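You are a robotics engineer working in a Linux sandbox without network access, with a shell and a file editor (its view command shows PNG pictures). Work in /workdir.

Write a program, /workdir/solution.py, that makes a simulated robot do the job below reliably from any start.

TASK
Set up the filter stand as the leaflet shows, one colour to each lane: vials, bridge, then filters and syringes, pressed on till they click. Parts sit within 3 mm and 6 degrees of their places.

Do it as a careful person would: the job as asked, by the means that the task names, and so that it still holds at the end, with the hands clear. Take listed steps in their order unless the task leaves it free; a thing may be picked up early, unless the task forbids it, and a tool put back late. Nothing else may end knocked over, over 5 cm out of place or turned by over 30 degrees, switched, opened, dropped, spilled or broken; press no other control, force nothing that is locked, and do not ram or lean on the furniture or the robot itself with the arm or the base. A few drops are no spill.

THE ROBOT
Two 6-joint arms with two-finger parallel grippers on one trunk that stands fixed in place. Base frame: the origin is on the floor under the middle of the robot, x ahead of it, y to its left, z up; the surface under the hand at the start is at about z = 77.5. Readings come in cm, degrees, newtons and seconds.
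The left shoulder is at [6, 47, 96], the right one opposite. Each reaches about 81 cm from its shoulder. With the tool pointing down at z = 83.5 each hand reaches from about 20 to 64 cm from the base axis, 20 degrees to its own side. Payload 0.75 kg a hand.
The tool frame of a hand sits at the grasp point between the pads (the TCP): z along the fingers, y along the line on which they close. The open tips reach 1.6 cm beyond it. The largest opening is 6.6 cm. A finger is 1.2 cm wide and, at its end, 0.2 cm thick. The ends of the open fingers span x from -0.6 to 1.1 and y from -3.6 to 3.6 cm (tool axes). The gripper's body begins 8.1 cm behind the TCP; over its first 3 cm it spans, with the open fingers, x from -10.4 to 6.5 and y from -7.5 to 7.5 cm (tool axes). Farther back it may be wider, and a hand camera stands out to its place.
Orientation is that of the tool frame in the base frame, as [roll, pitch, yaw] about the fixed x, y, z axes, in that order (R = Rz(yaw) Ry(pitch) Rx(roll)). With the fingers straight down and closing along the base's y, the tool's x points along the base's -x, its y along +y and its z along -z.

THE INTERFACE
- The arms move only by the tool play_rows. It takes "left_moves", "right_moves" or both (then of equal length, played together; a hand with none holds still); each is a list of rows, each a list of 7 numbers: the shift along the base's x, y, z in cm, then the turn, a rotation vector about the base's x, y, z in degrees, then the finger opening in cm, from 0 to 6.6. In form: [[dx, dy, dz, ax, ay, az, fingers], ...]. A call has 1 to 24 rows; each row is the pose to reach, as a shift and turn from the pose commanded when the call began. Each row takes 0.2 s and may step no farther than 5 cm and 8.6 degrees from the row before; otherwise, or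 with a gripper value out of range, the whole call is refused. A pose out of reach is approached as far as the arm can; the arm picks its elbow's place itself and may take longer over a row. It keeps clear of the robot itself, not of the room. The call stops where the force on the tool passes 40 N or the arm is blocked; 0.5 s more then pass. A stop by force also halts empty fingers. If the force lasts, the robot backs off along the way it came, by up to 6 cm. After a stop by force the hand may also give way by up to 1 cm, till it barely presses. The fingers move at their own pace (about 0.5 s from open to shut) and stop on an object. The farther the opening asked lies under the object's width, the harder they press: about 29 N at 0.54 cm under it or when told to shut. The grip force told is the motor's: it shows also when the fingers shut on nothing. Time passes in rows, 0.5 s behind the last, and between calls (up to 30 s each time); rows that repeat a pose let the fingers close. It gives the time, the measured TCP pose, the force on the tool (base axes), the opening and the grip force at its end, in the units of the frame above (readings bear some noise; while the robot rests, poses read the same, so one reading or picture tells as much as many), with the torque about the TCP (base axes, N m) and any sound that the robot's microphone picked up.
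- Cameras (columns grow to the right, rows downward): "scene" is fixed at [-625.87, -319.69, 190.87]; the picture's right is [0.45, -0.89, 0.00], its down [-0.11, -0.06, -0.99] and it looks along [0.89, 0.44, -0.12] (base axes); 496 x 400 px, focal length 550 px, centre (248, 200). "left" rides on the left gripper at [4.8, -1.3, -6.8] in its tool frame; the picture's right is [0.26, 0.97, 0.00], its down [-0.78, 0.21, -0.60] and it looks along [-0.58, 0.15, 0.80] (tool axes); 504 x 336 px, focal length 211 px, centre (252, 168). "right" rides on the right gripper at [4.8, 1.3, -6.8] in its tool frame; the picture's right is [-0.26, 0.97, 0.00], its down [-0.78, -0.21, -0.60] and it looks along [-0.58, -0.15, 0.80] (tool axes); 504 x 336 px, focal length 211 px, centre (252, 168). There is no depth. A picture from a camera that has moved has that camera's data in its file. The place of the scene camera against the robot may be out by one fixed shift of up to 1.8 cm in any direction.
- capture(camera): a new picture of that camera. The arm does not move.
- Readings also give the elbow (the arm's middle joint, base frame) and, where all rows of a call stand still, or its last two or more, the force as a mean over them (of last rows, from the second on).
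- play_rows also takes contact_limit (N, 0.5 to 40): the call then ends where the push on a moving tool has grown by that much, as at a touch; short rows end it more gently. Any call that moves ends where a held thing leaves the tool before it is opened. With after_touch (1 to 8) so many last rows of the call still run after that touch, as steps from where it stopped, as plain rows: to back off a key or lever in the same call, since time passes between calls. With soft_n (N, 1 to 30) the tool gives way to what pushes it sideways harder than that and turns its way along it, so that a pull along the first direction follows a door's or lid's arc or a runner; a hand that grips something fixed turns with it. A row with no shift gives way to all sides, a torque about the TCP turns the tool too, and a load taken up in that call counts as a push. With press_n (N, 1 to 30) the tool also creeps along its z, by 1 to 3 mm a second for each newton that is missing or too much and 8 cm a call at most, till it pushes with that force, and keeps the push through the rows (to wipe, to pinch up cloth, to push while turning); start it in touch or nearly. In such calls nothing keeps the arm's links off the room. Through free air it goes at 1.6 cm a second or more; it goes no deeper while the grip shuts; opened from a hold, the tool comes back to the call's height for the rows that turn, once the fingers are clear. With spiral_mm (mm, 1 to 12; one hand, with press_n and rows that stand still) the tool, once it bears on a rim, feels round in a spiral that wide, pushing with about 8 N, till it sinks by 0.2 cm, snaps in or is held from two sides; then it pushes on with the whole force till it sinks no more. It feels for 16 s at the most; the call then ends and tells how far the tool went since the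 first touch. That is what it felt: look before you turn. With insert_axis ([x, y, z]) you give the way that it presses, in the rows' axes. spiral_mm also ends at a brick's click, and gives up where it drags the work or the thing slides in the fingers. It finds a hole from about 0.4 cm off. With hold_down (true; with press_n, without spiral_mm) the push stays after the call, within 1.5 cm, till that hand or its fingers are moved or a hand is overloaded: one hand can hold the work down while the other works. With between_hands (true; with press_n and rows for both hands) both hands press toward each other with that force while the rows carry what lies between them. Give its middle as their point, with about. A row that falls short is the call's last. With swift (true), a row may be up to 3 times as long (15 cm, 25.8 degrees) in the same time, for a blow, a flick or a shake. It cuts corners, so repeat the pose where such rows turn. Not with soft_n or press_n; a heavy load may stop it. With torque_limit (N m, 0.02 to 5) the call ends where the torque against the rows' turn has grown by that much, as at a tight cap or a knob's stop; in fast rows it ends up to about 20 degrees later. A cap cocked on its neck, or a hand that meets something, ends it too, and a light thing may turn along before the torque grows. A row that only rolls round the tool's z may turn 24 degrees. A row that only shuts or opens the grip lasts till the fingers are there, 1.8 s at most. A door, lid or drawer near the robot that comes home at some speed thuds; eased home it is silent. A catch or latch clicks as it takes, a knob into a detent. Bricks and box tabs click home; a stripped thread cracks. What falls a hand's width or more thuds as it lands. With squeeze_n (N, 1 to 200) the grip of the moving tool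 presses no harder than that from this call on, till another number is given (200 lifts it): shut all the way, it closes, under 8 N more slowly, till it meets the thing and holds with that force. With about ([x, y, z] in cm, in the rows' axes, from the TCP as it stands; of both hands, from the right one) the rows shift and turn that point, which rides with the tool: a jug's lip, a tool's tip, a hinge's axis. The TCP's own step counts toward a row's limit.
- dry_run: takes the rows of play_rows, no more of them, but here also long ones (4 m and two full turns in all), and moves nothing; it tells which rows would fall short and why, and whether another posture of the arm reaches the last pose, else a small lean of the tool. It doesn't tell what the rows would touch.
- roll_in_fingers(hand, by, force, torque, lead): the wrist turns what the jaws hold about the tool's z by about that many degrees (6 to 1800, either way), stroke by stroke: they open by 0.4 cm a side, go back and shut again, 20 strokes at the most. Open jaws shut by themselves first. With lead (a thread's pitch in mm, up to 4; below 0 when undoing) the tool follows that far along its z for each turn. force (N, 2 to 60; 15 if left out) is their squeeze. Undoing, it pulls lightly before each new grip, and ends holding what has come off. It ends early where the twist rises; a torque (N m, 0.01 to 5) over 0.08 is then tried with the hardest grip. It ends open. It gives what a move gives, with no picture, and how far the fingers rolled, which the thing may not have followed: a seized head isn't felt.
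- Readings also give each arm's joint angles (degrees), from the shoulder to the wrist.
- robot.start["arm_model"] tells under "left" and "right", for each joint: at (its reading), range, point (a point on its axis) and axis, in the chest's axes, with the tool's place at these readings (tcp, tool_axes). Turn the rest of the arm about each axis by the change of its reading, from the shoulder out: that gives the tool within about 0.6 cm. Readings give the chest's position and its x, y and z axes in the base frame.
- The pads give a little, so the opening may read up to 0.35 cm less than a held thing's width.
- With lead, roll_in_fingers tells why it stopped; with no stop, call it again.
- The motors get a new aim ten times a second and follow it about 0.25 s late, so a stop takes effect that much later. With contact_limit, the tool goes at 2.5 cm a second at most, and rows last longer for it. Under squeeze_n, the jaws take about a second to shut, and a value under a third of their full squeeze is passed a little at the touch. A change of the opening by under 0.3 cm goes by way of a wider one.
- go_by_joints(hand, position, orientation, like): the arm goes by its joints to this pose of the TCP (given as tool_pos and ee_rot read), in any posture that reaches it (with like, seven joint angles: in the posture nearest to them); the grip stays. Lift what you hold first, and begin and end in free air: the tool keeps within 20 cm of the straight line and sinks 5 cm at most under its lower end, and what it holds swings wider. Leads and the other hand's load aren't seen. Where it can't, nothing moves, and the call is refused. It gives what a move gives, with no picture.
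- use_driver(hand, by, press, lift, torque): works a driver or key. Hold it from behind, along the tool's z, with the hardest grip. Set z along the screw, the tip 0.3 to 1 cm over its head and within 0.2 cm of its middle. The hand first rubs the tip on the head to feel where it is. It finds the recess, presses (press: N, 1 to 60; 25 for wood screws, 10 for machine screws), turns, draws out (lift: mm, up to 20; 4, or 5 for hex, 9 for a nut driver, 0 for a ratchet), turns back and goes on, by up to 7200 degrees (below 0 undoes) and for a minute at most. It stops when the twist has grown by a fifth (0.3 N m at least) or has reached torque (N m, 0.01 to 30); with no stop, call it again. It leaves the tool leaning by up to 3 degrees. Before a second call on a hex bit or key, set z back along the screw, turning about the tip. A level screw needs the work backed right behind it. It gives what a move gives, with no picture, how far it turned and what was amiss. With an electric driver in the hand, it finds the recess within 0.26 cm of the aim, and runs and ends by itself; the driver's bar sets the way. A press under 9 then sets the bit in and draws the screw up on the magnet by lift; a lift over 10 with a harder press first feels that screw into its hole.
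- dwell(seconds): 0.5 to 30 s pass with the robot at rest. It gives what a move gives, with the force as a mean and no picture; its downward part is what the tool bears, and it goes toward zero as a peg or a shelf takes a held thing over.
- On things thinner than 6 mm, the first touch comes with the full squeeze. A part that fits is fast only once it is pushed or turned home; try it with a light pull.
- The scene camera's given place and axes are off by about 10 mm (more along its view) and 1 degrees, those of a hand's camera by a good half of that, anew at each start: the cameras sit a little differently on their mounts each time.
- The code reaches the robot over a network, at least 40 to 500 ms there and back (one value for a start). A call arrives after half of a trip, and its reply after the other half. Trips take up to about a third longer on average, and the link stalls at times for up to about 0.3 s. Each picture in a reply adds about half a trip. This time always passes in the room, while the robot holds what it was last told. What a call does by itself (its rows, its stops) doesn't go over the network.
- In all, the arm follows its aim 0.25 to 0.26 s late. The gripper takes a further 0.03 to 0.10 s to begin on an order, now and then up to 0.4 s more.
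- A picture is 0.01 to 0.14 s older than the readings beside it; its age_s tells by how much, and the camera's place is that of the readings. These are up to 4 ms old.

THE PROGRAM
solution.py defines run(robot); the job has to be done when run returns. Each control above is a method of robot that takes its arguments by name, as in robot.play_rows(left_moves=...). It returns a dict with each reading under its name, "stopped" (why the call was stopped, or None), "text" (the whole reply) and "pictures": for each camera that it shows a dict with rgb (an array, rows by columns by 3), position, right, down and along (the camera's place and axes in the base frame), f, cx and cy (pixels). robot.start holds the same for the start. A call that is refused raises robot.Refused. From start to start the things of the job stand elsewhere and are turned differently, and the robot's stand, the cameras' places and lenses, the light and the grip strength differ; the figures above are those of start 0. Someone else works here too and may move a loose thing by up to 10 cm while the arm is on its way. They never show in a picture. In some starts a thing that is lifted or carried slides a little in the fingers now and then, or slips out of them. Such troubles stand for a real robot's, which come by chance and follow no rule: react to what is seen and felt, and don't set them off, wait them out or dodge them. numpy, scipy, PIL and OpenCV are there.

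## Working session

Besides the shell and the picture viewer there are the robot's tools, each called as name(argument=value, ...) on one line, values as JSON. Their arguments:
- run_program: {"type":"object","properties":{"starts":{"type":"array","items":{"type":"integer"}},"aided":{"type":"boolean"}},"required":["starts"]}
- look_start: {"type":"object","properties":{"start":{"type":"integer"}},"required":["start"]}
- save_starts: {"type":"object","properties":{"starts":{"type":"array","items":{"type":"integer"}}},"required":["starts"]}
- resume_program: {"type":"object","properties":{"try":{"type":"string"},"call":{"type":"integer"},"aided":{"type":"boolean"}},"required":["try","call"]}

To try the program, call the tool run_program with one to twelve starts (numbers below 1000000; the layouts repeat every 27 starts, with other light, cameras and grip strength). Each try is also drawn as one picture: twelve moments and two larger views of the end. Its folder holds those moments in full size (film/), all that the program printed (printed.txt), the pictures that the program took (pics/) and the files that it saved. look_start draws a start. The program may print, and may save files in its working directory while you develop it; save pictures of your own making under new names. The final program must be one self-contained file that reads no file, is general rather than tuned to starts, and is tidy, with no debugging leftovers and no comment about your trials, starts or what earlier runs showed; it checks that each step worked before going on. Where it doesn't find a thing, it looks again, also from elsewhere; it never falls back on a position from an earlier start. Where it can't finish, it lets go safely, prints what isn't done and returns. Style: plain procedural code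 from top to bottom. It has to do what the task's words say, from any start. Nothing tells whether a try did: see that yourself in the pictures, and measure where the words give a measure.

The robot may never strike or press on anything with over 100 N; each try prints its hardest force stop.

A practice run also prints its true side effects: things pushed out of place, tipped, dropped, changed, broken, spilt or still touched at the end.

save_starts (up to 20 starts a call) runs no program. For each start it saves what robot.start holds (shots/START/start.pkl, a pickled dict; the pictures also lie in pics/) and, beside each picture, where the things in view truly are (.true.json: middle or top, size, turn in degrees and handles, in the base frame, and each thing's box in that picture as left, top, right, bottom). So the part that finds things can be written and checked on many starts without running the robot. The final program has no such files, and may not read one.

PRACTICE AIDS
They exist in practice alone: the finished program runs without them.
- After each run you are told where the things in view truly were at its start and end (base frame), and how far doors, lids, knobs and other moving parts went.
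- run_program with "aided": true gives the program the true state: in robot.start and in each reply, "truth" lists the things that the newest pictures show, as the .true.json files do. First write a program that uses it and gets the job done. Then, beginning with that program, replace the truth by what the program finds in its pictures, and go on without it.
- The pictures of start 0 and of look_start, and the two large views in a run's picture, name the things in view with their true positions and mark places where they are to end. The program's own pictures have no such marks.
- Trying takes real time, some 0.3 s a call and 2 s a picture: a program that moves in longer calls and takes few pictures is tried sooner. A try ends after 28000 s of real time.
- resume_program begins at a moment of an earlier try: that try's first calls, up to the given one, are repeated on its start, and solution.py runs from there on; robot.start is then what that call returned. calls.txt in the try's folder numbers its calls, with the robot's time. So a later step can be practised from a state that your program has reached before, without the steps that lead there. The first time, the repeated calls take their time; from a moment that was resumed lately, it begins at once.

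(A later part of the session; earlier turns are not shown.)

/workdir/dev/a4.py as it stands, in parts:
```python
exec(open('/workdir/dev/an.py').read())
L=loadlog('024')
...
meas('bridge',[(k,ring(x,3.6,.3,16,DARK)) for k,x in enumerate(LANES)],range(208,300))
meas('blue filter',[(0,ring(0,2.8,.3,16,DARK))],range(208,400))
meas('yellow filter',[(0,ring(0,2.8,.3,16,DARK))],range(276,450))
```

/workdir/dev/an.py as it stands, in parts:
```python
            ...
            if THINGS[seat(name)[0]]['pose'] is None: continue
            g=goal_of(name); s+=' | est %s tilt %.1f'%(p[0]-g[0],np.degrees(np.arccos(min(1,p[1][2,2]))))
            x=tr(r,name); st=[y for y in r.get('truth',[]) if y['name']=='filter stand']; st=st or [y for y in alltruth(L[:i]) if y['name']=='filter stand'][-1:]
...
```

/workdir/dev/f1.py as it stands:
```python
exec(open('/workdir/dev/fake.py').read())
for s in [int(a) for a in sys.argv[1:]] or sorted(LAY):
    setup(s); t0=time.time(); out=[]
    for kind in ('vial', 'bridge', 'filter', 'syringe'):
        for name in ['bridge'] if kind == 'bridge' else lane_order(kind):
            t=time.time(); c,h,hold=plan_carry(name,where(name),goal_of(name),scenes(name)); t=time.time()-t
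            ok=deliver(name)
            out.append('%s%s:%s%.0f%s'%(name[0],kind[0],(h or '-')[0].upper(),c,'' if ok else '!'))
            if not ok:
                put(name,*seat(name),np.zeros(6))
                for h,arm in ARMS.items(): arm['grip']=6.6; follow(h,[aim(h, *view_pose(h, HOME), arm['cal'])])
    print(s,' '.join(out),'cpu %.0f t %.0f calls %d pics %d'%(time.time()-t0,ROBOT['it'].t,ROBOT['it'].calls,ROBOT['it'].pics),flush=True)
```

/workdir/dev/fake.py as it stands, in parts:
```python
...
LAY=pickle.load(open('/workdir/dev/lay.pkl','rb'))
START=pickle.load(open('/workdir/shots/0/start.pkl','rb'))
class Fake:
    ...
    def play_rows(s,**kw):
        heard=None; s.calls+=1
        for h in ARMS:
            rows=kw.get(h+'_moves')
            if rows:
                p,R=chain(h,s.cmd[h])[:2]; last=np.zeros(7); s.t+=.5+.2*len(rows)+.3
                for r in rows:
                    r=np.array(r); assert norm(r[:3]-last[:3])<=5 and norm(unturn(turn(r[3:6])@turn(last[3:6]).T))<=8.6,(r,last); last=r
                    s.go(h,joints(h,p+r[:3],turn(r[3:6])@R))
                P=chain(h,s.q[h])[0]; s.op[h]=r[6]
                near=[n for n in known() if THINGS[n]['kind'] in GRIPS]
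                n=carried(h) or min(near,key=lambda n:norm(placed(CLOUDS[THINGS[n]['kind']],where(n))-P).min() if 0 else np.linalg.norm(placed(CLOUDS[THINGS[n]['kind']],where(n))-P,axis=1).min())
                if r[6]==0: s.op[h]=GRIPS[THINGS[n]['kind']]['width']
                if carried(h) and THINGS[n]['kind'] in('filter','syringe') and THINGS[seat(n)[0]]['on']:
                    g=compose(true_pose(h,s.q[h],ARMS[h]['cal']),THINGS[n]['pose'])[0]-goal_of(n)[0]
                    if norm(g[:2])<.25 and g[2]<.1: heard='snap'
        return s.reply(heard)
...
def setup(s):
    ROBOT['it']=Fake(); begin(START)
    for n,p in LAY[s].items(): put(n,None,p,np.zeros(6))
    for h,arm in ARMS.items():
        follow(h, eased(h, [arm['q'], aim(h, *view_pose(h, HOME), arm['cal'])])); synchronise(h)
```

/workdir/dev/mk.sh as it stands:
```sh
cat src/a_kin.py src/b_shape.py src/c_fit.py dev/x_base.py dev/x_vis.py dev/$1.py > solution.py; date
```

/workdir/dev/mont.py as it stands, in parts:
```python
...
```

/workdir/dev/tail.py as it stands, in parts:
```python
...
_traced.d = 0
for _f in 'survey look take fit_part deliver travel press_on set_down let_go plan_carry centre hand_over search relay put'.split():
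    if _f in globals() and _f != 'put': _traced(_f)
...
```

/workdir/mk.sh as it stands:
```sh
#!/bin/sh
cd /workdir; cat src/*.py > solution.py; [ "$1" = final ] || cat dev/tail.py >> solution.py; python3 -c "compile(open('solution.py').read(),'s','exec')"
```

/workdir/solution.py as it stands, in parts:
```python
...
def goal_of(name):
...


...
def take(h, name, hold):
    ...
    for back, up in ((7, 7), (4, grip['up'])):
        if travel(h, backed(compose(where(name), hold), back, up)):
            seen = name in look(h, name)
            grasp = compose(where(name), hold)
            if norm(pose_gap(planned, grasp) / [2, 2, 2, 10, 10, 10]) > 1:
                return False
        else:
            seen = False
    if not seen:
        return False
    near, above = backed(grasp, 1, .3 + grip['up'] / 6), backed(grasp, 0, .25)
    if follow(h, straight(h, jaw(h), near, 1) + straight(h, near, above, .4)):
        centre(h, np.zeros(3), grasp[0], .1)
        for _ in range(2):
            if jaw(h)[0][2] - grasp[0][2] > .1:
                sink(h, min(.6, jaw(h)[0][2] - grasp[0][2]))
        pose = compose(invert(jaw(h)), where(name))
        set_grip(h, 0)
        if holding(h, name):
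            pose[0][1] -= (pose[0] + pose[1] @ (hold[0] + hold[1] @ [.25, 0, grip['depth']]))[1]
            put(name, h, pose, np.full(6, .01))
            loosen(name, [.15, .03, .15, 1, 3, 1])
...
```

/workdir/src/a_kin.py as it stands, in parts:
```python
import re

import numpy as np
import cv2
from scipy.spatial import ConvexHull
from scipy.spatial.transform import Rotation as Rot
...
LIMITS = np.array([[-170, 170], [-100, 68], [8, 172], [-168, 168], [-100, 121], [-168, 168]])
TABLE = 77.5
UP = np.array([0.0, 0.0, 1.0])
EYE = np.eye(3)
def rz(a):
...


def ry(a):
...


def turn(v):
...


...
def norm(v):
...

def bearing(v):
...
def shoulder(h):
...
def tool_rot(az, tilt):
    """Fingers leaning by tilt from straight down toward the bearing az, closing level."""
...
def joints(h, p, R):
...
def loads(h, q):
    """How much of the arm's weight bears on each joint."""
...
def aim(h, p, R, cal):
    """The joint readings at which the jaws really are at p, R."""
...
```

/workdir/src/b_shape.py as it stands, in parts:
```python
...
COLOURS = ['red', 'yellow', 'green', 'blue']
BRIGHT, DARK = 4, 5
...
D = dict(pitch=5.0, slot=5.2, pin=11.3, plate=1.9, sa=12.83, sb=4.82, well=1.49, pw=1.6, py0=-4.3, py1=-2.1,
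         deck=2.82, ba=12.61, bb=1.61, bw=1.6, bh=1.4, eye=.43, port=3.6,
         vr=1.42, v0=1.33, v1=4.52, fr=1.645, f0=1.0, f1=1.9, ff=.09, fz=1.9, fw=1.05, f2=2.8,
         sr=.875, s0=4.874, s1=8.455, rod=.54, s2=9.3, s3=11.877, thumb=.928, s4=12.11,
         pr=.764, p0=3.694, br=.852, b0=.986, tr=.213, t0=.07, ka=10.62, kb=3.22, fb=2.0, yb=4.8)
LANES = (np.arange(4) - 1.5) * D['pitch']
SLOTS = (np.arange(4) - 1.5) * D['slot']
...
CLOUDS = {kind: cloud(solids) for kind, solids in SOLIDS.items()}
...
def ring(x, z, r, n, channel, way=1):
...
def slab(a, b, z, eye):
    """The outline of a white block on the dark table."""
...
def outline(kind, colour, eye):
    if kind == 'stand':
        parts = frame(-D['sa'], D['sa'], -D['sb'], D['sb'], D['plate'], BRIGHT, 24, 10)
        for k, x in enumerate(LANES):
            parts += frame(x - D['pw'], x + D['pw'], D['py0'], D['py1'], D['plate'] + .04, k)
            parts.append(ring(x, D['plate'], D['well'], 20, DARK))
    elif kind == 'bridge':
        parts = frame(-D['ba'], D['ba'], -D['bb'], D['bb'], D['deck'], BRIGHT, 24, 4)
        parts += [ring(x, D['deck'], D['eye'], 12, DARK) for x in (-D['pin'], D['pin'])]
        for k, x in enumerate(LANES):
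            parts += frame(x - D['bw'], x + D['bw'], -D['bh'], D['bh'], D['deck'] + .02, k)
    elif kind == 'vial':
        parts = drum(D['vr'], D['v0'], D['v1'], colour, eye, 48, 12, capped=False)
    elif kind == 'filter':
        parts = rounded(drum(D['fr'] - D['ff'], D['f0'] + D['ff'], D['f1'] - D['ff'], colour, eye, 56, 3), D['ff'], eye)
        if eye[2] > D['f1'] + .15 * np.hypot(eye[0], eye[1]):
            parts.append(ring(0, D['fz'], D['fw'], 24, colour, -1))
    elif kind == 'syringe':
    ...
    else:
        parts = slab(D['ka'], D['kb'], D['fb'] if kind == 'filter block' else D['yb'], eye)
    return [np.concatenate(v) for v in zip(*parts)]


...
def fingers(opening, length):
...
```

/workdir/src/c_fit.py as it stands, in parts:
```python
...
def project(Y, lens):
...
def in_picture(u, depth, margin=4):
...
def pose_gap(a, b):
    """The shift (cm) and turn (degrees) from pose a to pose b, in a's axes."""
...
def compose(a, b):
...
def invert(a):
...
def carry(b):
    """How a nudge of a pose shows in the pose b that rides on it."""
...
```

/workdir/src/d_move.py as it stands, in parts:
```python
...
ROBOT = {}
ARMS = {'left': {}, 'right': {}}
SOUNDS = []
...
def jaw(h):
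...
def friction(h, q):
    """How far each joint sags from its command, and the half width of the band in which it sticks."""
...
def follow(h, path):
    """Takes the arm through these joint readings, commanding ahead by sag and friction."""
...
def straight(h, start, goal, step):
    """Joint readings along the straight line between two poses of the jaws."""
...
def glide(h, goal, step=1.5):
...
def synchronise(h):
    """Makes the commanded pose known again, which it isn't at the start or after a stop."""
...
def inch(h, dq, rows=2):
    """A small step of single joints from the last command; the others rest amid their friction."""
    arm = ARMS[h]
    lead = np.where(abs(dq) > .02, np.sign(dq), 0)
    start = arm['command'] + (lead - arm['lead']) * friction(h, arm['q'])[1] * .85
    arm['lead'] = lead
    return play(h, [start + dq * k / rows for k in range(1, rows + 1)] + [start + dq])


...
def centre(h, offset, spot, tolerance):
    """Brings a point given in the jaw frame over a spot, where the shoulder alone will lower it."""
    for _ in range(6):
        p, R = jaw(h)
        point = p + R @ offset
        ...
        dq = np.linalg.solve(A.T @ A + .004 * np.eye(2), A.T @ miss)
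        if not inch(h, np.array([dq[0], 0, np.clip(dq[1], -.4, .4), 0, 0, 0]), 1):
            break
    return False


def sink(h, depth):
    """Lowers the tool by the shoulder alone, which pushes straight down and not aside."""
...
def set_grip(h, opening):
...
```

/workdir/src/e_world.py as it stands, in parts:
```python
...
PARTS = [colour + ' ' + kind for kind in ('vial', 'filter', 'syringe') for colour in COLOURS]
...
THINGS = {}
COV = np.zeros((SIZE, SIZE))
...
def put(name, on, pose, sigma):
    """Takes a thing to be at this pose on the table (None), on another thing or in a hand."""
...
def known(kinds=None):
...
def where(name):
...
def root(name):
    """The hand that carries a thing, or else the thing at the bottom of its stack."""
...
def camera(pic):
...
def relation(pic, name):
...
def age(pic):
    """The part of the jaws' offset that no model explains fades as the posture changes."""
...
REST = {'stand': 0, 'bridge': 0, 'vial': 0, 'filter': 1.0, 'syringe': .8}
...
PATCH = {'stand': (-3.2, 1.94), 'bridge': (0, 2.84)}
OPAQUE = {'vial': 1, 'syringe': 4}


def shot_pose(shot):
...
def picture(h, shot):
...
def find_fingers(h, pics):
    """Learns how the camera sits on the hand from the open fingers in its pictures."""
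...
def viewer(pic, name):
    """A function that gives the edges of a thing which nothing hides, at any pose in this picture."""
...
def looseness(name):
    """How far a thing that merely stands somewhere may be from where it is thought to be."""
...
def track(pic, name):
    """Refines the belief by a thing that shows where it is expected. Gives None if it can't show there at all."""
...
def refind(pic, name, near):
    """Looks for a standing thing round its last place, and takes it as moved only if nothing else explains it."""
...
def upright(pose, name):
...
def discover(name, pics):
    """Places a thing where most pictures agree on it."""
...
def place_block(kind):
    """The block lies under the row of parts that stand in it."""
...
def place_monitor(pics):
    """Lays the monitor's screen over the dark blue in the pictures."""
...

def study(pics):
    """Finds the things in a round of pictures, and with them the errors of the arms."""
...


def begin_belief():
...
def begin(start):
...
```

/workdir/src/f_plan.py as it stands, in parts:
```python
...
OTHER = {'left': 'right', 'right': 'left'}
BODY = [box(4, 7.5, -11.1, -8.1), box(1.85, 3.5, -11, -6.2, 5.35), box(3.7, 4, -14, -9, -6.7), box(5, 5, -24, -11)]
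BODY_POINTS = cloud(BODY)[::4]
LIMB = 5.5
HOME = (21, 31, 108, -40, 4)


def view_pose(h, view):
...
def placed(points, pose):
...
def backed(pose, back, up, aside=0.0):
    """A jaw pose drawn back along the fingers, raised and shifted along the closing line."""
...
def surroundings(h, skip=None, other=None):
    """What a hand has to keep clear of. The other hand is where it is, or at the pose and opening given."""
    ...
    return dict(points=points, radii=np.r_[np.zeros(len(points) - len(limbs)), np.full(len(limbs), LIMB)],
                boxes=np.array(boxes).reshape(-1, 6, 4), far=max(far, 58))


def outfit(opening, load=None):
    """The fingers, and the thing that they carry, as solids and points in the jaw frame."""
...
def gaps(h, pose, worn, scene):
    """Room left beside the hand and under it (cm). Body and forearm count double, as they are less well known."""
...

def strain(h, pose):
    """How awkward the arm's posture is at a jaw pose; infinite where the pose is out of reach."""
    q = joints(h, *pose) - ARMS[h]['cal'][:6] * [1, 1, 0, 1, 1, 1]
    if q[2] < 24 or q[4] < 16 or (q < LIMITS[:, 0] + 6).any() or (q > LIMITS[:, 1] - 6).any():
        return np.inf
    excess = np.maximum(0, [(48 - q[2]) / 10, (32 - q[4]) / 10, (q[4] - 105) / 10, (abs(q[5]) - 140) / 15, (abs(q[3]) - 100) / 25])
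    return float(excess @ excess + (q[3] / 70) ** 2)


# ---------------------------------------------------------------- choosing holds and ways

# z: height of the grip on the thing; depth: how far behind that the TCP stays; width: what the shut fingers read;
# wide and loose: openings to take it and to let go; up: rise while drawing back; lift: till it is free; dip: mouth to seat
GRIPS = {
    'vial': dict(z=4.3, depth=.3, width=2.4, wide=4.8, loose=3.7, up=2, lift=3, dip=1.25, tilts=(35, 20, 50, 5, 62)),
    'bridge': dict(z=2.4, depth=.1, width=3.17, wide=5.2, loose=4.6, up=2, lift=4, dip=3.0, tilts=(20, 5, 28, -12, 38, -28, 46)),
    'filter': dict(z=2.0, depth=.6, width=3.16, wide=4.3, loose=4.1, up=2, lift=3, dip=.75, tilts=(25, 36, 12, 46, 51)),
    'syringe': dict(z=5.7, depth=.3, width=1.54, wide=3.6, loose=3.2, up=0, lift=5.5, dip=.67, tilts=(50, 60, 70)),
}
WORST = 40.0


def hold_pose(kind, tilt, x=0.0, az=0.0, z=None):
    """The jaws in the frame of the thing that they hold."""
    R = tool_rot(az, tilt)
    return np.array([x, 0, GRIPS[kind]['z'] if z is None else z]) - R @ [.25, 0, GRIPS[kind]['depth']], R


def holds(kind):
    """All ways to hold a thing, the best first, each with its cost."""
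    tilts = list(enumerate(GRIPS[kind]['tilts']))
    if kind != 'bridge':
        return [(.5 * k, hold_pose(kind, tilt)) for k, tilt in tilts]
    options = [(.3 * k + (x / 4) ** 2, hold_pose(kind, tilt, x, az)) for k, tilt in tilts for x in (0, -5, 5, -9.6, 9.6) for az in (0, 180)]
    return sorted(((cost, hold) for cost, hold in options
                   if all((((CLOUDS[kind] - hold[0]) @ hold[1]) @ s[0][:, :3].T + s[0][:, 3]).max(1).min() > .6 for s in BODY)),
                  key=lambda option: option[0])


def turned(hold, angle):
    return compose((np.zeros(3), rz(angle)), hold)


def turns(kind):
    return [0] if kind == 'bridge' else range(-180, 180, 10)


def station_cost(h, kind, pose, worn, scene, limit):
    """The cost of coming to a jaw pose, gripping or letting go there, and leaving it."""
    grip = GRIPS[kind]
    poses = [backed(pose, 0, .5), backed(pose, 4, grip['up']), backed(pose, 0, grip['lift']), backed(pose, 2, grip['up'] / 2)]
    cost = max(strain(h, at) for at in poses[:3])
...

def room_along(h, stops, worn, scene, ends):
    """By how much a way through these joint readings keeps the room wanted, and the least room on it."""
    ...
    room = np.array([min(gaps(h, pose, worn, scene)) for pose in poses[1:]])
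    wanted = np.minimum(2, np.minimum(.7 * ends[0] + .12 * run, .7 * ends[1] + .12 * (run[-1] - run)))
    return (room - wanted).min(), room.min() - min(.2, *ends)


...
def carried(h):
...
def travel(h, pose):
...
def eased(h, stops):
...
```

```bash
cd /workdir && python3 - <<'E'
def sub(f,a,b,n=1):
    s=open(f).read(); assert s.count(a)>=1,(f,a); open(f,'w').write(s.replace(a,b) if n==0 else s.replace(a,b,n))
def cut(f,a,b,new):
    s=open(f).read(); i=s.index(a); j=s.index(b,i) if b else len(s); open(f,'w').write(s[:i]+new+s[j:])
open('/workdir/dev/ed.py','w').write('''
def sub(f,a,b,n=1):
    f='/workdir/src/'+f+'.py' if '/' not in f else f
    s=open(f).read(); assert s.count(a)>=1,(f,a); open(f,'w').write(s.replace(a,b) if n==0 else s.replace(a,b,n))
def cut(f,a,b,new):
    f='/workdir/src/'+f+'.py' if '/' not in f else f
    s=open(f).read(); i=s.index(a); j=s.index(b,i) if b else len(s); open(f,'w').write(s[:i]+new+s[j:])
''')
exec(open('/workdir/dev/ed.py').read())
sub('b_shape',"""        parts = slab(D['ka'], D['kb'], D['fb'] if kind == 'filter block' else D['yb'], eye)
""","""        z, r = (D['fb'], .6) if kind == 'filter block' else (D['yb'], .98)
        parts = slab(D['ka'], D['kb'], z, eye) + [ring(x, z, r, 16, DARK) for x in SLOTS]
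""")
sub('d_move',"""    start = arm['command'] + (lead - arm['lead']) * friction(h, arm['q'])[1] * .85
""","""    start = arm['command'] + (lead - arm['lead']) * friction(h, arm['q'])[1] * [.8, .85, .58, .8, .8, .8]
""")
sub('d_move',"""    for _ in range(6):
        p, R = jaw(h)""","""    for _ in range(5):
        p, R = jaw(h)""")
sub('d_move',"""        if not inch(h, np.array([dq[0], 0, np.clip(dq[1], -.4, .4), 0, 0, 0]), 1):
""","""        dq = np.clip(dq * (abs(dq) * np.linalg.norm(A, axis=0) > .5 * tolerance), -.5, .5) * [.9, .75]
        if not inch(h, np.array([dq[0], 0, dq[1], 0, 0, 0])):
""")
sub('e_world',"def study(pics):",'''def map_table(pics):
    """Marks the square centimetres of the table that show bare in front of the fingers."""
    cells = np.argwhere(np.ones_like(BARE))
    votes = np.zeros(len(cells))
    for pic in pics:
        eye, axes = camera(pic)
        Y = (np.c_[cells + BARE_CORNER, np.full(len(cells), TABLE)] - eye) @ axes
        u = project(Y, pic['lens'])
        seen = in_picture(u, Y[:, 2]) & (u[:, 1] < 115)
        if seen.sum() > 200:
            column, row = u[seen].astype(int).T
            light = pic['img'][row, column].max(1)
            votes[seen] += np.where(light < 1.7 * np.percentile(light, 30), 1, -.6)
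    BARE[:] = cv2.erode((votes > 0).reshape(BARE.shape).astype(np.uint8), np.ones((3, 3), np.uint8))


def study(pics):''')
sub('e_world',"OPAQUE = {'vial': 1, 'syringe': 4}\n","OPAQUE = {'vial': 1, 'syringe': 4}\nBARE, BARE_CORNER = np.zeros((34, 100), bool), np.array([26, -40])\n")
cut('f_plan',"def strain(h, pose):","# ---------------------------------------------------------------- choosing",'''def strain(h, pose):
    """How awkward the arm's posture is at a jaw pose; infinite where the pose is out of reach."""
    cal = ARMS[h]['cal']
    true = joints(h, pose[0] - cal[12:15], pose[1])
    q = true - cal[:6] - cal[6:12] * loads(h, true)
    if min(true[2], q[2]) < 20 or q[4] < 15 or (q < LIMITS[:, 0] + MARGINS).any() or (q > LIMITS[:, 1] - MARGINS).any():
        return np.inf
    excess = np.maximum(0, [(q[1] - 60) / 3, (48 - true[2]) / 10, (32 - q[4]) / 10, (q[4] - 105) / 10,
                            (abs(q[5]) - 140) / 15, (abs(q[3]) - 100) / 25])
    return float(excess @ excess + (q[3] / 70) ** 2)


''')
sub('f_plan',"LIMB = 5.5\n","LIMB = 5.5\nMARGINS = np.array([5, 1, 5, 5, 5, 5])\n")
cut('f_plan',"# z: height of the grip","def room_along",'''# z: height of the grip on the thing; depth: how far behind that the TCP stays; width: what the shut fingers read;
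# wide and loose: openings to take it and to let go; up: rise while drawing back; lift: rise till it is free
GRIPS = {
    'vial': dict(z=4.3, depth=.3, width=2.4, wide=4.8, loose=3.7, up=2, lift=3, tilts=(35, 20, 46, 5, 55, 63)),
    'bridge': dict(z=2.4, depth=.1, width=3.17, wide=5.2, loose=4.6, up=2, lift=4, tilts=(20, 5, 28, -12, 38, -28, 46, -38)),
    'filter': dict(z=2.0, depth=.6, width=3.16, wide=4.3, loose=4.1, up=2, lift=3, tilts=(25, 36, 12, 45, 51)),
    'syringe': dict(z=5.7, depth=.3, width=1.54, wide=3.6, loose=3.2, up=0, lift=5.5, tilts=(50, 59, 68, 42)),
}
WORST, DETOUR = 50.0, 9.0


def hold_pose(kind, tilt, x=0.0, az=0.0):
    """The jaws in the frame of the thing that they hold."""
    R = tool_rot(az, tilt)
    return np.array([x, 0, GRIPS[kind]['z']]) - R @ [.25, 0, GRIPS[kind]['depth']], R


def all_holds(kind):
    """The ways to hold a thing, the best first, each with its cost."""
    tilts = list(enumerate(GRIPS[kind]['tilts']))
    if kind != 'bridge':
        return [(.4 * k, hold_pose(kind, tilt)) for k, tilt in tilts]
    options = [(.3 * k + (x / 3.2) ** 2, hold_pose(kind, tilt, x, az)) for k, tilt in tilts
               for x in (0, -3, 3, -6, 6, -9.3, 9.3) for az in (0, 180)]
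    return sorted(((cost, hold) for cost, hold in options
                   if all((((CLOUDS[kind] - hold[0]) @ hold[1]) @ s[0][:, :3].T + s[0][:, 3]).max(1).min() > .6 for s in BODY)),
                  key=lambda option: option[0])


HOLDS = {kind: all_holds(kind) for kind in GRIPS}
# The freedom in taking or seating a thing, with its cost: round parts may be turned, the bridge may lean a little
TWISTS = {kind: [(0, rz(angle)) for angle in range(-180, 180, 8)] for kind in GRIPS}
TWISTS['bridge'] = [(1.5 * abs(angle), turn([angle, 0, 0])) for angle in (0, -1.5, 1.5, -3, 3)]


def applied(pose, twist, hold):
    return compose((pose[0], pose[1] @ twist), hold)


def best_twist(h, kind, pose, hold, opening, scene):
    """The cheapest way to come with a hold to a thing at this pose, grip or let go there, and leave: cost, twist."""
    key = kind, opening, np.r_[pose[0], pose[1].ravel(), hold[0], hold[1].ravel()].tobytes()
    if key not in scene['costs']:
        grip, worn, options, best = GRIPS[kind], outfit(opening), [], (np.inf, None)
        stops = (0, .5), (0, grip['lift']), (4, grip['up']), (2, grip['up'] / 2)
        for cost, twist in TWISTS[kind]:
            poses = [backed(applied(pose, twist, hold), *stop) for stop in stops]
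            if strain(h, poses[0]) < WORST:
                options.append((cost + max(strain(h, at) for at in poses[:3]), twist, poses))
        for cost, twist, poses in sorted(options, key=lambda option: option[0]):
            least, total = np.full(2, 9.0), cost
            for at in poses:
                if total < best[0]:
                    least = np.minimum(least, gaps(h, at, worn, scene))
                    total = cost + 8 * (np.maximum(0, [1.3, .45] - least) ** 2).sum() if least.min() > .12 else np.inf
            if total < best[0]:
                best = total, twist
        scene['costs'][key] = best
    return scene['costs'][key]


def plan_carry(kind, start, goal, scenes, limit):
    """The best way to carry a thing from one pose to another: cost, hand, twist for taking it, hold."""
    best = limit, None, None, None
    for cost, hold in HOLDS[kind]:
        for h in ARMS:
            there = best_twist(h, kind, goal, hold, GRIPS[kind]['loose'], scenes[h])[0] if cost < best[0] else np.inf
            if cost + there < best[0]:
                here, twist = best_twist(h, kind, start, hold, GRIPS[kind]['wide'], scenes[h])
                if cost + there + here < best[0]:
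                    best = cost + there + here, h, twist, hold
    return best


def seat(name):
    """Where a part belongs: what it sits on, its pose on that, and how far under the mouth that lies."""
    kind, colour = THINGS[name]['kind'], THINGS[name]['colour']
    if kind == 'bridge':
        return 'stand', (7.1 * UP, EYE), 3.0
    if kind == 'syringe':
        return COLOURS[colour] + ' filter', (2.13 * UP, EYE), .67
    if kind == 'filter':
        return 'bridge', (np.array([LANES[colour], 0, 2.85]), EYE), .75
    return 'stand', (np.array([LANES[colour], 0, .65]), EYE), 1.25


def seat_pose(place):
    return compose(where(place[0]), place[1])


def spare_seats(name):
    """Where a part may wait for another hand or hold: an empty hole of its block, or bare table."""
    kind = THINGS[name]['kind']
    others = [other for other in known() if other != name]
    if kind + ' block' in THINGS:
        places = [(kind + ' block', (np.array([x, 0, REST[kind]]), EYE), 1.0 if kind == 'filter' else 3.0) for x in SLOTS]
        return [place for place in places if place[0] in others
                and all(norm(where(other)[0] - seat_pose(place)[0]) > 2 for other in known([kind]))]
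    taken = cKDTree(np.concatenate([placed(CLOUDS[THINGS[other]['kind']], where(other)) for other in others if root(other) not in ARMS])[:, :2])
    feet, middle = CLOUDS[kind][CLOUDS[kind][:, 2] < .1], (where(name)[0] + seat_pose(seat(name))[0]) / 2
    places = []
    for cell in np.argwhere(np.ones_like(BARE[::4, ::4])) * 4:
        for yaw in range(0, 360, 30) if kind == 'bridge' else [0]:
            pose = np.r_[cell + BARE_CORNER, TABLE], rz(yaw)
            cells = (placed(feet, pose)[:, :2] - BARE_CORNER).round().astype(int)
            if (cells >= 0).all() and (cells < BARE.shape).all() and BARE[tuple(cells.T)].all():
                room = taken.query(placed(CLOUDS[kind][::5], pose)[:, :2])[0].min()
                if room > 2.5:
                    places.append((norm(pose[0] - middle) + 40 / room, pose))
    return [(None, pose, 0.0) for _, pose in sorted(places, key=lambda place: place[0])]


def plan_route(name, places=None):
    """The next carry on a part's best route to its seat: the route's cost, hand, twist, hold, and the seat to go to."""
    kind, start, goal = THINGS[name]['kind'], where(name), seat_pose(seat(name))
    scenes = {h: surroundings(h, name, (view_pose(OTHER[h], HOME), 6.6)) for h in ARMS}
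    best = *plan_carry(kind, start, goal, scenes, WORST), seat(name)
    if best[0] > DETOUR + 5 and plan_carry(kind, start, start, scenes, 2 * WORST)[1] and plan_carry(kind, goal, goal, scenes, 2 * WORST)[1]:
        tried = 0
        for place in spare_seats(name):
            second = plan_carry(kind, seat_pose(place), goal, scenes, best[0] - DETOUR)
            first = plan_carry(kind, start, seat_pose(place), scenes, best[0] - DETOUR - second[0])
            if first[1] and second[1]:
                best = DETOUR + first[0] + second[0], *first[1:], place
            tried += best[1] is not None
            if tried > (60 if kind == 'bridge' else 6):
                break
    return best


def best_order(names):
    """An order of fitting these parts in which none stands in the way of another."""
    queue, seen = [(0.0, [])], set()
    while len(queue[0][1]) < len(names):
        cost, order = heapq.heappop(queue)
        if frozenset(order) not in seen:
            seen.add(frozenset(order))
            real = {name: THINGS[name] for name in order}
            THINGS.update({name: dict(THINGS[name], on=seat(name)[0], pose=seat(name)[1]) for name in order})
            for name in set(names) - set(order):
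                heapq.heappush(queue, (cost + plan_route(name)[0] - 5, order + [name]))
            THINGS.update(real)
    return queue[0][1]


''')
sub('f_plan',"far=max(far, 58))","far=max(far, 58), costs={})")
sub('f_plan',"def plan_route(name, places=None):","def plan_route(name):")
sub('f_plan',"""    wanted = np.minimum(2, np.minimum(.7 * ends[0] + .12 * run, .7 * ends[1] + .12 * (run[-1] - run)))
""","""    wanted = np.minimum(2, np.minimum(.7 * ends[0] + .12 * (run - 4).clip(0), .7 * ends[1] + .12 * (run[-1] - run - 4).clip(0)))
""")
sub('a_kin',"import re\n","import heapq\nimport re\n")
sub('a_kin',"import ConvexHull","import ConvexHull, cKDTree")
E
cat > src/g_job.py <<'E'


# ---------------------------------------------------------------- looking

ROUND = [(23, 44, 104, 0, 12), (27, 28, 108, 8, 20), (24, 16, 104, 0, 0), (33, 3, 106, -48, 10), (37, 12, 105, -12, 14),
         (35, 15, 103, 30, 14), HOME]
SECOND_ROUND = [(30, 62, 106, 10, 10), (40, 45, 108, 0, 10), (44, 25, 110, 0, 12), (42, 2, 110, -20, 20), (20, 12, 104, -70, -8)]
WOBBLE = {'hand': [.02, .02, .02, .3, .3, .3], 'slid': [.5, .1, .5, 3, 10, 3], 'bridge': [.04, .04, .02, .8, .05, .15]}


def capture(h):
    pic = picture(h, ROBOT['it'].capture(camera=h)['pictures'][h])
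    ARMS[h].update(q=pic['q'], picture=pic)
    return pic


def loosen(name, sigma):
    """Allows for a thing having shifted. For one in a hand, sigma is along and about the jaw's axes."""
    thing = THINGS[name]
    A = carry(thing['pose']) if thing['on'] in ARMS else np.eye(6)
    noise = A @ np.diag(np.square(sigma)) @ A.T
    if thing['colour'] is not None:
        noise[5] = noise[:, 5] = 0
    COV[thing['states'], thing['states']] += noise


def look(h, wanted=None):
    """Takes a picture and updates all that shows in it. Gives the names of the things that were seen."""
    pic = capture(h)
    age(pic)
    for hand in ARMS:
        if carried(hand):
            loosen(carried(hand), WOBBLE['hand'])
    names = [name for name in known() if name != 'monitor' and norm(where(name)[0] - camera(pic)[0]) < 55]
    seen = {name: track(pic, name) for name in names}
    for name in names:
        thing = THINGS[name]
        if not seen[name] and thing['on'] in ARMS and (seen[name] is False or name == wanted):
            loosen(name, WOBBLE['slid'])
            seen[name] = track(pic, name)
        elif not seen[name] and thing['on'] is None and thing['kind'] in REST and (seen[name] is False or name == wanted):
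            seen[name] = refind(pic, name, 13)
    return {name for name in names if seen[name]}


def park(h):
    return norm(jaw(h)[0] - view_pose(h, HOME)[0]) < 4 or travel(h, view_pose(h, HOME))


def survey():
    """Both hands look over the table from above; the pictures give the things' places and the arms' errors."""
    pics = []
    for h, arm in ARMS.items():
        follow(h, eased(h, [arm['q'], aim(h, *view_pose(h, HOME), arm['cal'])]))
        synchronise(h)
    for h, arm in ARMS.items():
        for view in ROUND:
            follow(h, eased(h, [arm['q'], aim(h, *view_pose(h, view), arm['cal'])]))
            pics.append(capture(h))
        find_fingers(h, pics[-len(ROUND):])
    begin_belief()
    study(pics)
    for kind in ('filter', 'syringe'):
        place_block(kind)
    place_monitor(pics)
    map_table(pics)
    for pic in pics:
        age(pic)
        for name in known(['filter block', 'syringe block']):
            track(pic, name)


def search(name):
    """Looks for a thing from many places, first with the hand that is nearer to where it last was."""
    last = where(name)[0] if name in known() else shoulder('left')
    for views in (ROUND, SECOND_ROUND):
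        for h in sorted(ARMS, key=lambda h: norm(last - shoulder(h))):
            pics = []
            park(OTHER[h])
            for view in views:
                if travel(h, view_pose(h, view)):
                    if name in look(h, name):
                        return True
                    pics.append(ARMS[h]['picture'])
            if discover(name, pics):
                return True
    return False


# ---------------------------------------------------------------- taking and fitting one part

SEATED = {'vial': [.06, .06, .05, 1.5, 1.5, .01], 'bridge': [.08, .08, .05, 2, .2, .4],
          'filter': [.03, .03, .05, 1, 1, .01], 'syringe': [.05, .05, .05, 1.5, 1.5, .01]}
FEEL = [(0, 0), (0, 0), (.15, 0), (-.15, 0), (0, .15), (0, -.15), (0, 0)]


def holding(h, name):
    return abs(ARMS[h]['opening'] - GRIPS[THINGS[name]['kind']]['width']) < .55


def draw_back(h, kind):
    start = jaw(h)
    near, far = backed(start, 1, GRIPS[kind]['up'] / 4), backed(start, 4, GRIPS[kind]['up'])
    return follow(h, straight(h, start, near, .5) + straight(h, near, far, 1.5))


def take(h, name, twist, hold):
    """Grips a thing with this hold, after two looks at it. Gives False if it wasn't there or isn't held."""
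    kind = THINGS[name]['kind']
    grip, planned = GRIPS[kind], applied(where(name), twist, hold)
    ARMS[h]['grip'] = grip['wide']
    grasp, seen = planned, False
    for back, up in ((7, 7), (4, grip['up'])):
        if not travel(h, backed(grasp, back, up)):
            seen = False
            continue
        seen = name in look(h, name)
        grasp = applied(where(name), twist, hold)
        if norm(pose_gap(planned, grasp) / [2, 2, 2, 10, 10, 10]) > 1:
            return False
        if not seen and not search(name):
            return False
        if not seen:
            return False
    if not seen:
        return False
    near, above = backed(grasp, 1, .3 + grip['up'] / 6), backed(grasp, 0, .25)
    if follow(h, straight(h, jaw(h), near, 1) + straight(h, near, above, .4)):
        centre(h, np.zeros(3), grasp[0], .12)
        for _ in range(2):
            if jaw(h)[0][2] - grasp[0][2] > .1:
                sink(h, min(.6, jaw(h)[0][2] - grasp[0][2]))
        pose = compose(invert(jaw(h)), where(name))
        set_grip(h, 0)
        if holding(h, name):
            pose[0][1] -= (pose[0] + pose[1] @ twist @ (hold[0] + hold[1] @ [.25, 0, grip['depth']]))[1]
            put(name, h, pose, np.full(6, .01))
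            loosen(name, [.15, .03, .15, 1.5, 3, 1.5])
            return glide(h, backed(jaw(h), 0, grip['lift']), .8) or True
        set_grip(h, grip['wide'])
    draw_back(h, kind)
    return False


def viewpoint(h, name, parent, hover):
    """A pose near the hover pose from which the camera sees what the part is to sit on."""
    arm, kind = ARMS[h], THINGS[name]['kind']
    now, worn, scene = arm['q'], outfit(arm['opening'], name), surroundings(h)
    level = np.cross(hover[1][:, 1], UP)
    best = -np.inf, hover
    for back, aside, up in ((b, a, u) for b in (0, 3, 5.5, 8) for a in (0, -3, 3) for u in ((4, 8) if kind == 'vial' else (1.5, 4))):
        pose = hover[0] - back * level + aside * hover[1][:, 1] + up * UP, hover[1]
        if strain(h, pose) < WORST and min(gaps(h, pose, worn, scene)) > .8:
            arm['q'] = aim(h, *pose, arm['cal'])
            pic = dict(arm['picture'], q=arm['q'], fingers=fingers(arm['opening'], 7.5))
            count = len(viewer(pic, parent)(relation(pic, parent)[0])[0]) if parent else 0
            best = max(best, (min(count, 60) - 2 * norm(pose[0] - hover[0]) - strain(h, pose), pose), key=lambda v: v[0])
    arm['q'] = now
    return best[1]


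def lower(h, name, mouth, depth):
    """Lowers a part into a mouth in small steps, till it snaps in or is so deep in it. Gives False if it sticks."""
    lag = 0
    for _ in range(16):
        if where(name)[0][2] > mouth[2] + .1 and lag < .4:
            centre(h, THINGS[name]['pose'][0], mouth, .07)
        z = where(name)[0][2]
        step = np.clip(z - mouth[2] - .2, .25, .6)
        if not sink(h, step):
            return False
        lag = max(0, lag + step - z + where(name)[0][2])
        if 'snap' in SOUNDS or where(name)[0][2] < mouth[2] - depth:
            return True
        if lag > (1.0 if depth > 1 else .6):
            break
    return False


def set_down(h, name, spot, dip, pose):
    """Lowers a part that doesn't snap into its seat, and on till it stands."""
    if dip and not lower(h, name, spot + dip * UP, .35):
        return False
    glide(h, backed(pose, 0, .15), .3)
    for _ in range(3):
        if where(name)[0][2] - spot[2] > .12:
            sink(h, .2)
    return where(name)[0][2] - spot[2] < .35


def let_go(h, name, place):
    kind, pose = THINGS[name]['kind'], where(name)
    set_grip(h, GRIPS[kind]['loose'])
    if place[0] == seat(name)[0]:
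        put(name, *place[:2], SEATED[kind])
    else:
        put(name, None, upright(pose, name), looseness(name) * [.06, .06, 1, 1, 1, .1])
    if kind in ('filter', 'syringe'):
        loosen('bridge', WOBBLE['bridge'])
    draw_back(h, kind)


def fit_part(h, name, place):
    """Carries the part in the hand to a seat and fits it there. Gives False if it is still held, or lost."""
    kind, (parent, _, dip) = THINGS[name]['kind'], place
    snaps = kind in ('filter', 'syringe') and parent == seat(name)[0]
    hover = dip + .8
    for offset in FEEL:
        twist = best_twist(h, kind, seat_pose(place), invert(THINGS[name]['pose']), GRIPS[kind]['loose'], surroundings(h))[1]
        if twist is None or not holding(h, name):
            return False

        def jaws(rise):
            return backed(applied(seat_pose(place), twist, invert(THINGS[name]['pose'])), 0, rise)
        planned = jaws(hover)
        if not travel(h, viewpoint(h, name, parent, planned)) or not holding(h, name):
            continue
        seen = look(h, parent and root(parent))
        if parent and not seen & {parent, THINGS[parent]['on'], root(parent)}:
            search(root(parent))
            continue
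        if norm(pose_gap(planned, jaws(hover)) / [1.5, 1.5, 1.5, 10, 10, 10]) > 1:
            continue
        above = jaws(hover + 1)
        follow(h, straight(h, jaw(h), above, 1.5) + straight(h, above, jaws(hover), .4))
        seen |= look(h, name)
        if name not in seen or not holding(h, name):
            continue
        if norm(pose_gap(jaw(h), jaws(hover)) / [.6, .6, .6, 1.5, 1.5, 1.5]) > 1:
            glide(h, jaws(hover), .4)
            look(h, name)
        shift = rz(bearing(jaw(h)[1][:, 1])) @ np.r_[offset, 0]
        spot = seat_pose(place)[0] + shift
        SOUNDS.clear()
        if snaps:
            seated = lower(h, name, spot + dip * UP, dip + .6) and 'snap' in SOUNDS
        else:
            seated = set_down(h, name, spot, dip, (jaws(0)[0] + shift, jaws(0)[1]))
        if seated and holding(h, name):
            let_go(h, name, place)
            return name in look(h, name)
        glide(h, jaws(hover + .5), .5)
    return False


def deliver(name):
    for _ in range(6):
        if name not in known() and not search(name):
            return False
        cost, h, twist, hold, place = plan_route(name)
        if h is None:
            return False
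        park(OTHER[h])
        if take(h, name, twist, hold):
            fit_part(h, name, place)
            if carried(h):
                return False
            if THINGS[name]['on']:
                return True
    return False


def run(robot):
    ROBOT['it'] = robot
    begin(robot.start)
    survey()
    for name in ['stand', 'bridge'] + PARTS:
        if name not in known() and not search(name):
            print('not found:', name)
            return
    for kind in ('vial', 'bridge', 'filter', 'syringe'):
        for name in best_order(known([kind])):
            if not deliver(name):
                print('not done:', name)
                return
    for h in ARMS:
        park(h)
E
python3 - <<'E'
exec(open('/workdir/dev/ed.py').read())
sub('g_job',"""        if not seen and not search(name):
            return False
        if not seen:
            return False
    if not seen:
        return False
""","""        if not seen:
            search(name)
            return False
    if not seen:
        return False
""")
sub('g_job',"""            return glide(h, backed(jaw(h), 0, grip['lift']), .8) or True
""","""            glide(h, backed(jaw(h), 0, grip['lift']), .8)
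            return True
""")
sub('/workdir/dev/fake.py',"goal_of(n)[0]","seat_pose(seat(n))[0]")
sub('/workdir/dev/fake.py',"ROBOT['it']=Fake(); begin(START)","ROBOT['it']=Fake(); begin(START); BARE[:]=True")
sub('/workdir/dev/an.py',"goal_of(name)","seat_pose(seat(name))")
sub('/workdir/dev/tail.py',"press_on set_down let_go plan_carry centre hand_over search relay put","lower set_down let_go plan_route best_order search")
open('/workdir/dev/f1.py','w').write('''exec(open('/workdir/dev/fake.py').read())
_pr=plan_route; REC=[]
def plan_route(name):
    r=_pr(name); REC.append(r); return r
for s in [int(a) for a in sys.argv[1:]] or sorted(LAY):
    setup(s); t0=time.time(); out=[]; to=0
    for kind in ('vial', 'bridge', 'filter', 'syringe'):
        t=time.time(); order=best_order(known([kind])); to+=time.time()-t
        for name in order:
            REC.clear(); ok=deliver(name)
            out.append('%s%s:%s%.0f%s'%(name[0],kind[0],''.join((r[1] or '-')[0].upper() for r in REC),REC[0][0],'' if ok else '!'))
            if not ok:
                put(name,*seat(name)[:2],np.zeros(6))
                for h,arm in ARMS.items(): arm['grip']=6.6; follow(h,[aim(h, *view_pose(h, HOME), arm['cal'])])
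    print(s,' '.join(out),'cpu %.0f/%.0f t %.0f calls %d'%(to,time.time()-t0,ROBOT['it'].t,ROBOT['it'].calls),flush=True)
''')
E
cat > dev/par.sh <<'E'
#!/bin/bash
# usage: par.sh script args...   (two at a time)
s=$1; shift; export OMP_NUM_THREADS=1 OPENBLAS_NUM_THREADS=1
printf '%s\n' "$@" | timeout 570 xargs -P2 -n1 python3 /workdir/dev/$s 2>&1
E
chmod +x dev/par.sh; dev/par.sh f1.py 1 2 4 6 7 19 24 25
```

```text
2 yv:L1 bv:LR16 gv:L5 rv:L2 bb:L3 bf:R2 gf:R4 rf:R4 yf:R7 gs:R1 bs:R1 ys:R9 rs:R15 cpu 15/27 t 609 calls 268
1 bv:R3 rv:R15 gv:L4 yv:L5 bb:RL13 bf:R0 gf:R1 yf:R2 rf:R5 rs:R1 ys:R1 bs:R3 gs:R9 cpu 24/38 t 610 calls 270
4 rv:L0 gv:L0 yv:L0 bv:L1 bb:L0 rf:R1 gf:R3 yf:R4 bf:-50! bs:R22 gs:R3 ys:R2 rs:R3 cpu 13/21 t 501 calls 224
6 yv:L0 rv:L0 bv:L1 gv:L1 bb:L8 rf:L0 gf:L1 bf:L2 yf:L9 gs:L1 bs:R10 ys:RL12 rs:RL14 cpu 9/20 t 664 calls 307
7 yv:R2 bv:L3 rv:L13 gv:L5 bb:RL11 gf:R2 rf:R3 yf:R5 bf:R6 gs:R1 bs:R7 ys:R3 rs:R4 cpu 14/26 t 611 calls 266
24 gv:L0 bv:L0 rv:L1 yv:L1 bb:L0 rf:L1 gf:L1 bf:L2 yf:L10 gs:L2 bs:RL12 ys:RL12 rs:RL13 cpu 8/21 t 687 calls 318
19 yv:R0 gv:L2 bv:L3 rv:LR29 bb:R2 rf:R0 yf:R1 gf:R1 bf:R2 rs:R1 ys:R3 bs:R3 gs:R8 cpu 27/42 t 591 calls 267
25 rv:L0 yv:L0 bv:L1 gv:L3 bb:L0 gf:L0 yf:R4 rf:R3 bf:RL10 gs:R5 bs:-50! ys:R4 rs:R2 cpu 13/21 t 577 calls 257
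```

```bash
cd /workdir && dev/par.sh f1.py 0 3 8 9 10 11 13 15 16 17 18 20 21 22 26; cat > dev/f6.py <<'E'
exec(open('/workdir/dev/fake.py').read())
for s,name in((4,'blue filter'),(4,'blue syringe'),(25,'blue syringe')):
    setup(s)
    for n in ['bridge']+PARTS[:PARTS.index(name)//4*4]: put(n,*seat(n)[:2],np.zeros(6))
    g=seat_pose(seat(name)); print(s,name,[norm((g[0]-shoulder(h))[:2]) for h in ARMS],[[round(norm((where(n)[0]-shoulder(h))[:2]),1) for h in ARMS] for n in known([THINGS[name]['kind']])])
    k=THINGS[name]['kind']; S=surroundings('right',name,(view_pose('left',HOME),6.6))
    for tilt in(45,51,56,60,68,74,80): print(tilt,best_twist('right',k,g,hold_pose(k,tilt),GRIPS[k]['loose'],S)[0],best_twist('right',k,where(name),hold_pose(k,tilt),GRIPS[k]['wide'],S)[0])
E
python3 dev/f6.py
```

```text
0 gv:L0 rv:L1 bv:L2 yv:L3 bb:L2 rf:L0 gf:L1 bf:L1 yf:L2 bs:L6 gs:L2 ys:L2 rs:L7 cpu 7/14 t 553 calls 256
3 bv:L0 rv:L0 gv:L1 yv:L3 bb:L0 bf:L0 rf:L0 gf:L1 yf:L2 gs:L2 bs:L2 ys:L2 rs:L3 cpu 5/14 t 590 calls 264
9 rv:L0 gv:L0 bv:L1 yv:L4 bb:L0 bf:L0 rf:L0 gf:L1 yf:L1 gs:L4 bs:L3 ys:L1 rs:L2 cpu 6/15 t 569 calls 257
8 rv:R0 yv:R0 gv:R4 bv:LR10 bb:R0 bf:R0 rf:R1 yf:R1 gf:R1 gs:R4 bs:R2 ys:R6 rs:R11 cpu 10/20 t 594 calls 270
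10 bv:L0 gv:L1 rv:L1 yv:L2 bb:L0 bf:L0 rf:L0 gf:L1 yf:L2 gs:L1 bs:L1 ys:RL11 rs:RL14 cpu 7/19 t 687 calls 311
11 bv:R1 gv:R3 yv:L5 rv:L3 bb:R3 rf:R0 yf:R1 gf:R1 bf:R2 gs:R4 bs:R6 ys:R1 rs:R2 cpu 9/17 t 565 calls 251
13 yv:L0 gv:L2 rv:R2 bv:L3 bb:L4 rf:R0 yf:R1 bf:R2 gf:R2 bs:R7 gs:R6 ys:R2 rs:R2 cpu 12/21 t 557 calls 247
15 yv:L2 bv:L8 gv:L6 rv:LR12 bb:R3 rf:R0 yf:R1 bf:R12 gf:R4 bs:R12 gs:R4 ys:R2 rs:R1 cpu 21/30 t 582 calls 262
16 gv:L0 bv:L3 rv:L14 yv:R4 bb:L4 rf:R0 yf:R1 bf:R2 gf:R2 rs:R1 ys:R4 bs:R5 gs:R10 cpu 12/24 t 583 calls 250
17 bv:L0 yv:L0 gv:L1 rv:L1 bb:L0 rf:L0 gf:L0 bf:L1 yf:L6 gs:L1 bs:L2 ys:RL12 rs:R5 cpu 7/17 t 640 calls 285
18 gv:L0 yv:L0 rv:L1 bv:L1 bb:L0 bf:L0 rf:L0 gf:L1 yf:L2 gs:L1 bs:L1 ys:L3 rs:RL12 cpu 9/21 t 649 calls 291
20 rv:R0 gv:L0 bv:L2 yv:L3 bb:R0 bf:R0 rf:R0 gf:R1 yf:R1 rs:R1 gs:R2 bs:R2 ys:R7 cpu 7/18 t 608 calls 271
21 yv:L0 rv:L1 bv:L1 gv:L1 bb:L0 bf:L0 rf:L0 gf:L1 yf:L1 gs:L2 bs:L1 ys:L1 rs:L12 cpu 7/18 t 577 calls 263
22 bv:L3 rv:L11 yv:L2 gv:L6 bb:R6 bf:R0 gf:R1 rf:R1 yf:R2 gs:R1 bs:R1 ys:R3 rs:R5 cpu 13/24 t 559 calls 249
26 gv:L0 yv:L0 bv:L1 rv:L9 bb:L0 gf:L0 bf:L1 rf:L2 yf:L6 gs:L2 bs:L1 rs:RL22 ys:L13 cpu 11/25 t 622 calls 281
4 blue filter [53.44704928978332, 76.26500550255363] [[80.5, 46.2], [90.5, 43.8], [75.6, 48.2], [85.5, 44.7]]
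45 inf 2.6873236945431067
51 inf 6.5256126726878545
56 5.758695732309036 8.535680496013834
60 2.768086652363241 9.715159443927547
68 3.2956551705359245 inf
74 3.7568824168457278 inf
80 5.26834841851058 inf
4 blue syringe [53.448255316008435, 76.2658027566089] [[101.0, 59.4], [96.2, 59.0], [86.3, 59.5], [91.1, 59.0]]
45 inf inf
51 inf inf
56 inf inf
60 inf inf
68 3.0718045081541665 17.700374606981686
74 3.5361522497364044 20.203257619962
80 2.3017097360414294 inf
25 blue syringe [53.319458362985046, 78.37514743461834] [[94.2, 61.3], [89.4, 61.8], [80.1, 64.2], [84.7, 62.8]]
45 inf 8.62068715160446
51 inf 9.286138347608285
56 inf 9.081014927221833
60 inf 8.80449734885077
68 inf 9.724849949919562
74 inf 10.993887432088632
80 9.021996780216167 11.304432309587265
```

```bash
cd /workdir && python3 - <<'E'
exec(open('/workdir/dev/ed.py').read())
sub('f_plan',"tilts=(25, 36, 12, 45, 51)","tilts=(25, 36, 12, 45, 51, 57)")
sub('f_plan',"tilts=(50, 59, 68, 42)","tilts=(50, 59, 42, 68, 79)")
sub('f_plan',"""    return np.array([x, 0, GRIPS[kind]['z']]) - R @""","""    return np.array([x, 0, GRIPS[kind]['z'] + .07 * max(0, tilt - 63)]) - R @""")
sub('f_plan',"return [(.4 * k, hold_pose(kind, tilt)) for k, tilt in tilts]","return [(.4 * k + max(0, tilt - 60) / 4, hold_pose(kind, tilt)) for k, tilt in tilts]")
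cut('g_job',"    for back, aside, up in (","    arm['q'] = now","""    for back, aside, up, nod in itertools.product((0, 3, 5.5, 8), (0, -3, 3), (4, 8) if kind == 'vial' else (1.5, 4), (0, 12, 24)):
        pose = hover[0] - back * level + aside * hover[1][:, 1] + up * UP, hover[1] @ ry(nod)
        cost = 2 * norm(pose[0] - hover[0]) + nod + strain(h, pose)
        if 60 - cost > max(best[0], -WORST) and min(gaps(h, pose, worn, scene)) > .8:
            arm['q'] = aim(h, *pose, arm['cal'])
            pic = dict(arm['picture'], q=arm['q'], fingers=fingers(arm['opening'], 7.5))
            count = len(viewer(pic, parent)(relation(pic, parent)[0])[0]) if parent else 60
            best = max(best, (min(count, 60) - cost, pose), key=lambda v: v[0])
""")
sub('a_kin',"import re\n","import itertools\nimport re\n")
E
python3 -c "
exec(open('/workdir/dev/lib.py').read())
print(tool_rot(0,50)[:,2], (tool_rot(0,50)@ry(20))[:,2])"; dev/par.sh f1.py 4 25
```

```text
[ 0.77  0.   -0.64] [ 0.5   0.   -0.87]
25 rv:L0 yv:L0 bv:L1 gv:L3 bb:L0 gf:L0 yf:R4 rf:R3 bf:RL10 bs:R27 gs:R7 ys:R4 rs:R2 cpu 16/25 t 608 calls 271
4 rv:L0 gv:L0 yv:L0 bv:L1 bb:L0 rf:R1 bf:R10 gf:R3 yf:R4 bs:R23 gs:R3 ys:R2 rs:R3 cpu 17/26 t 544 calls 244
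```

```bash
cd /workdir && ./mk.sh
```

```text
(no output)
```

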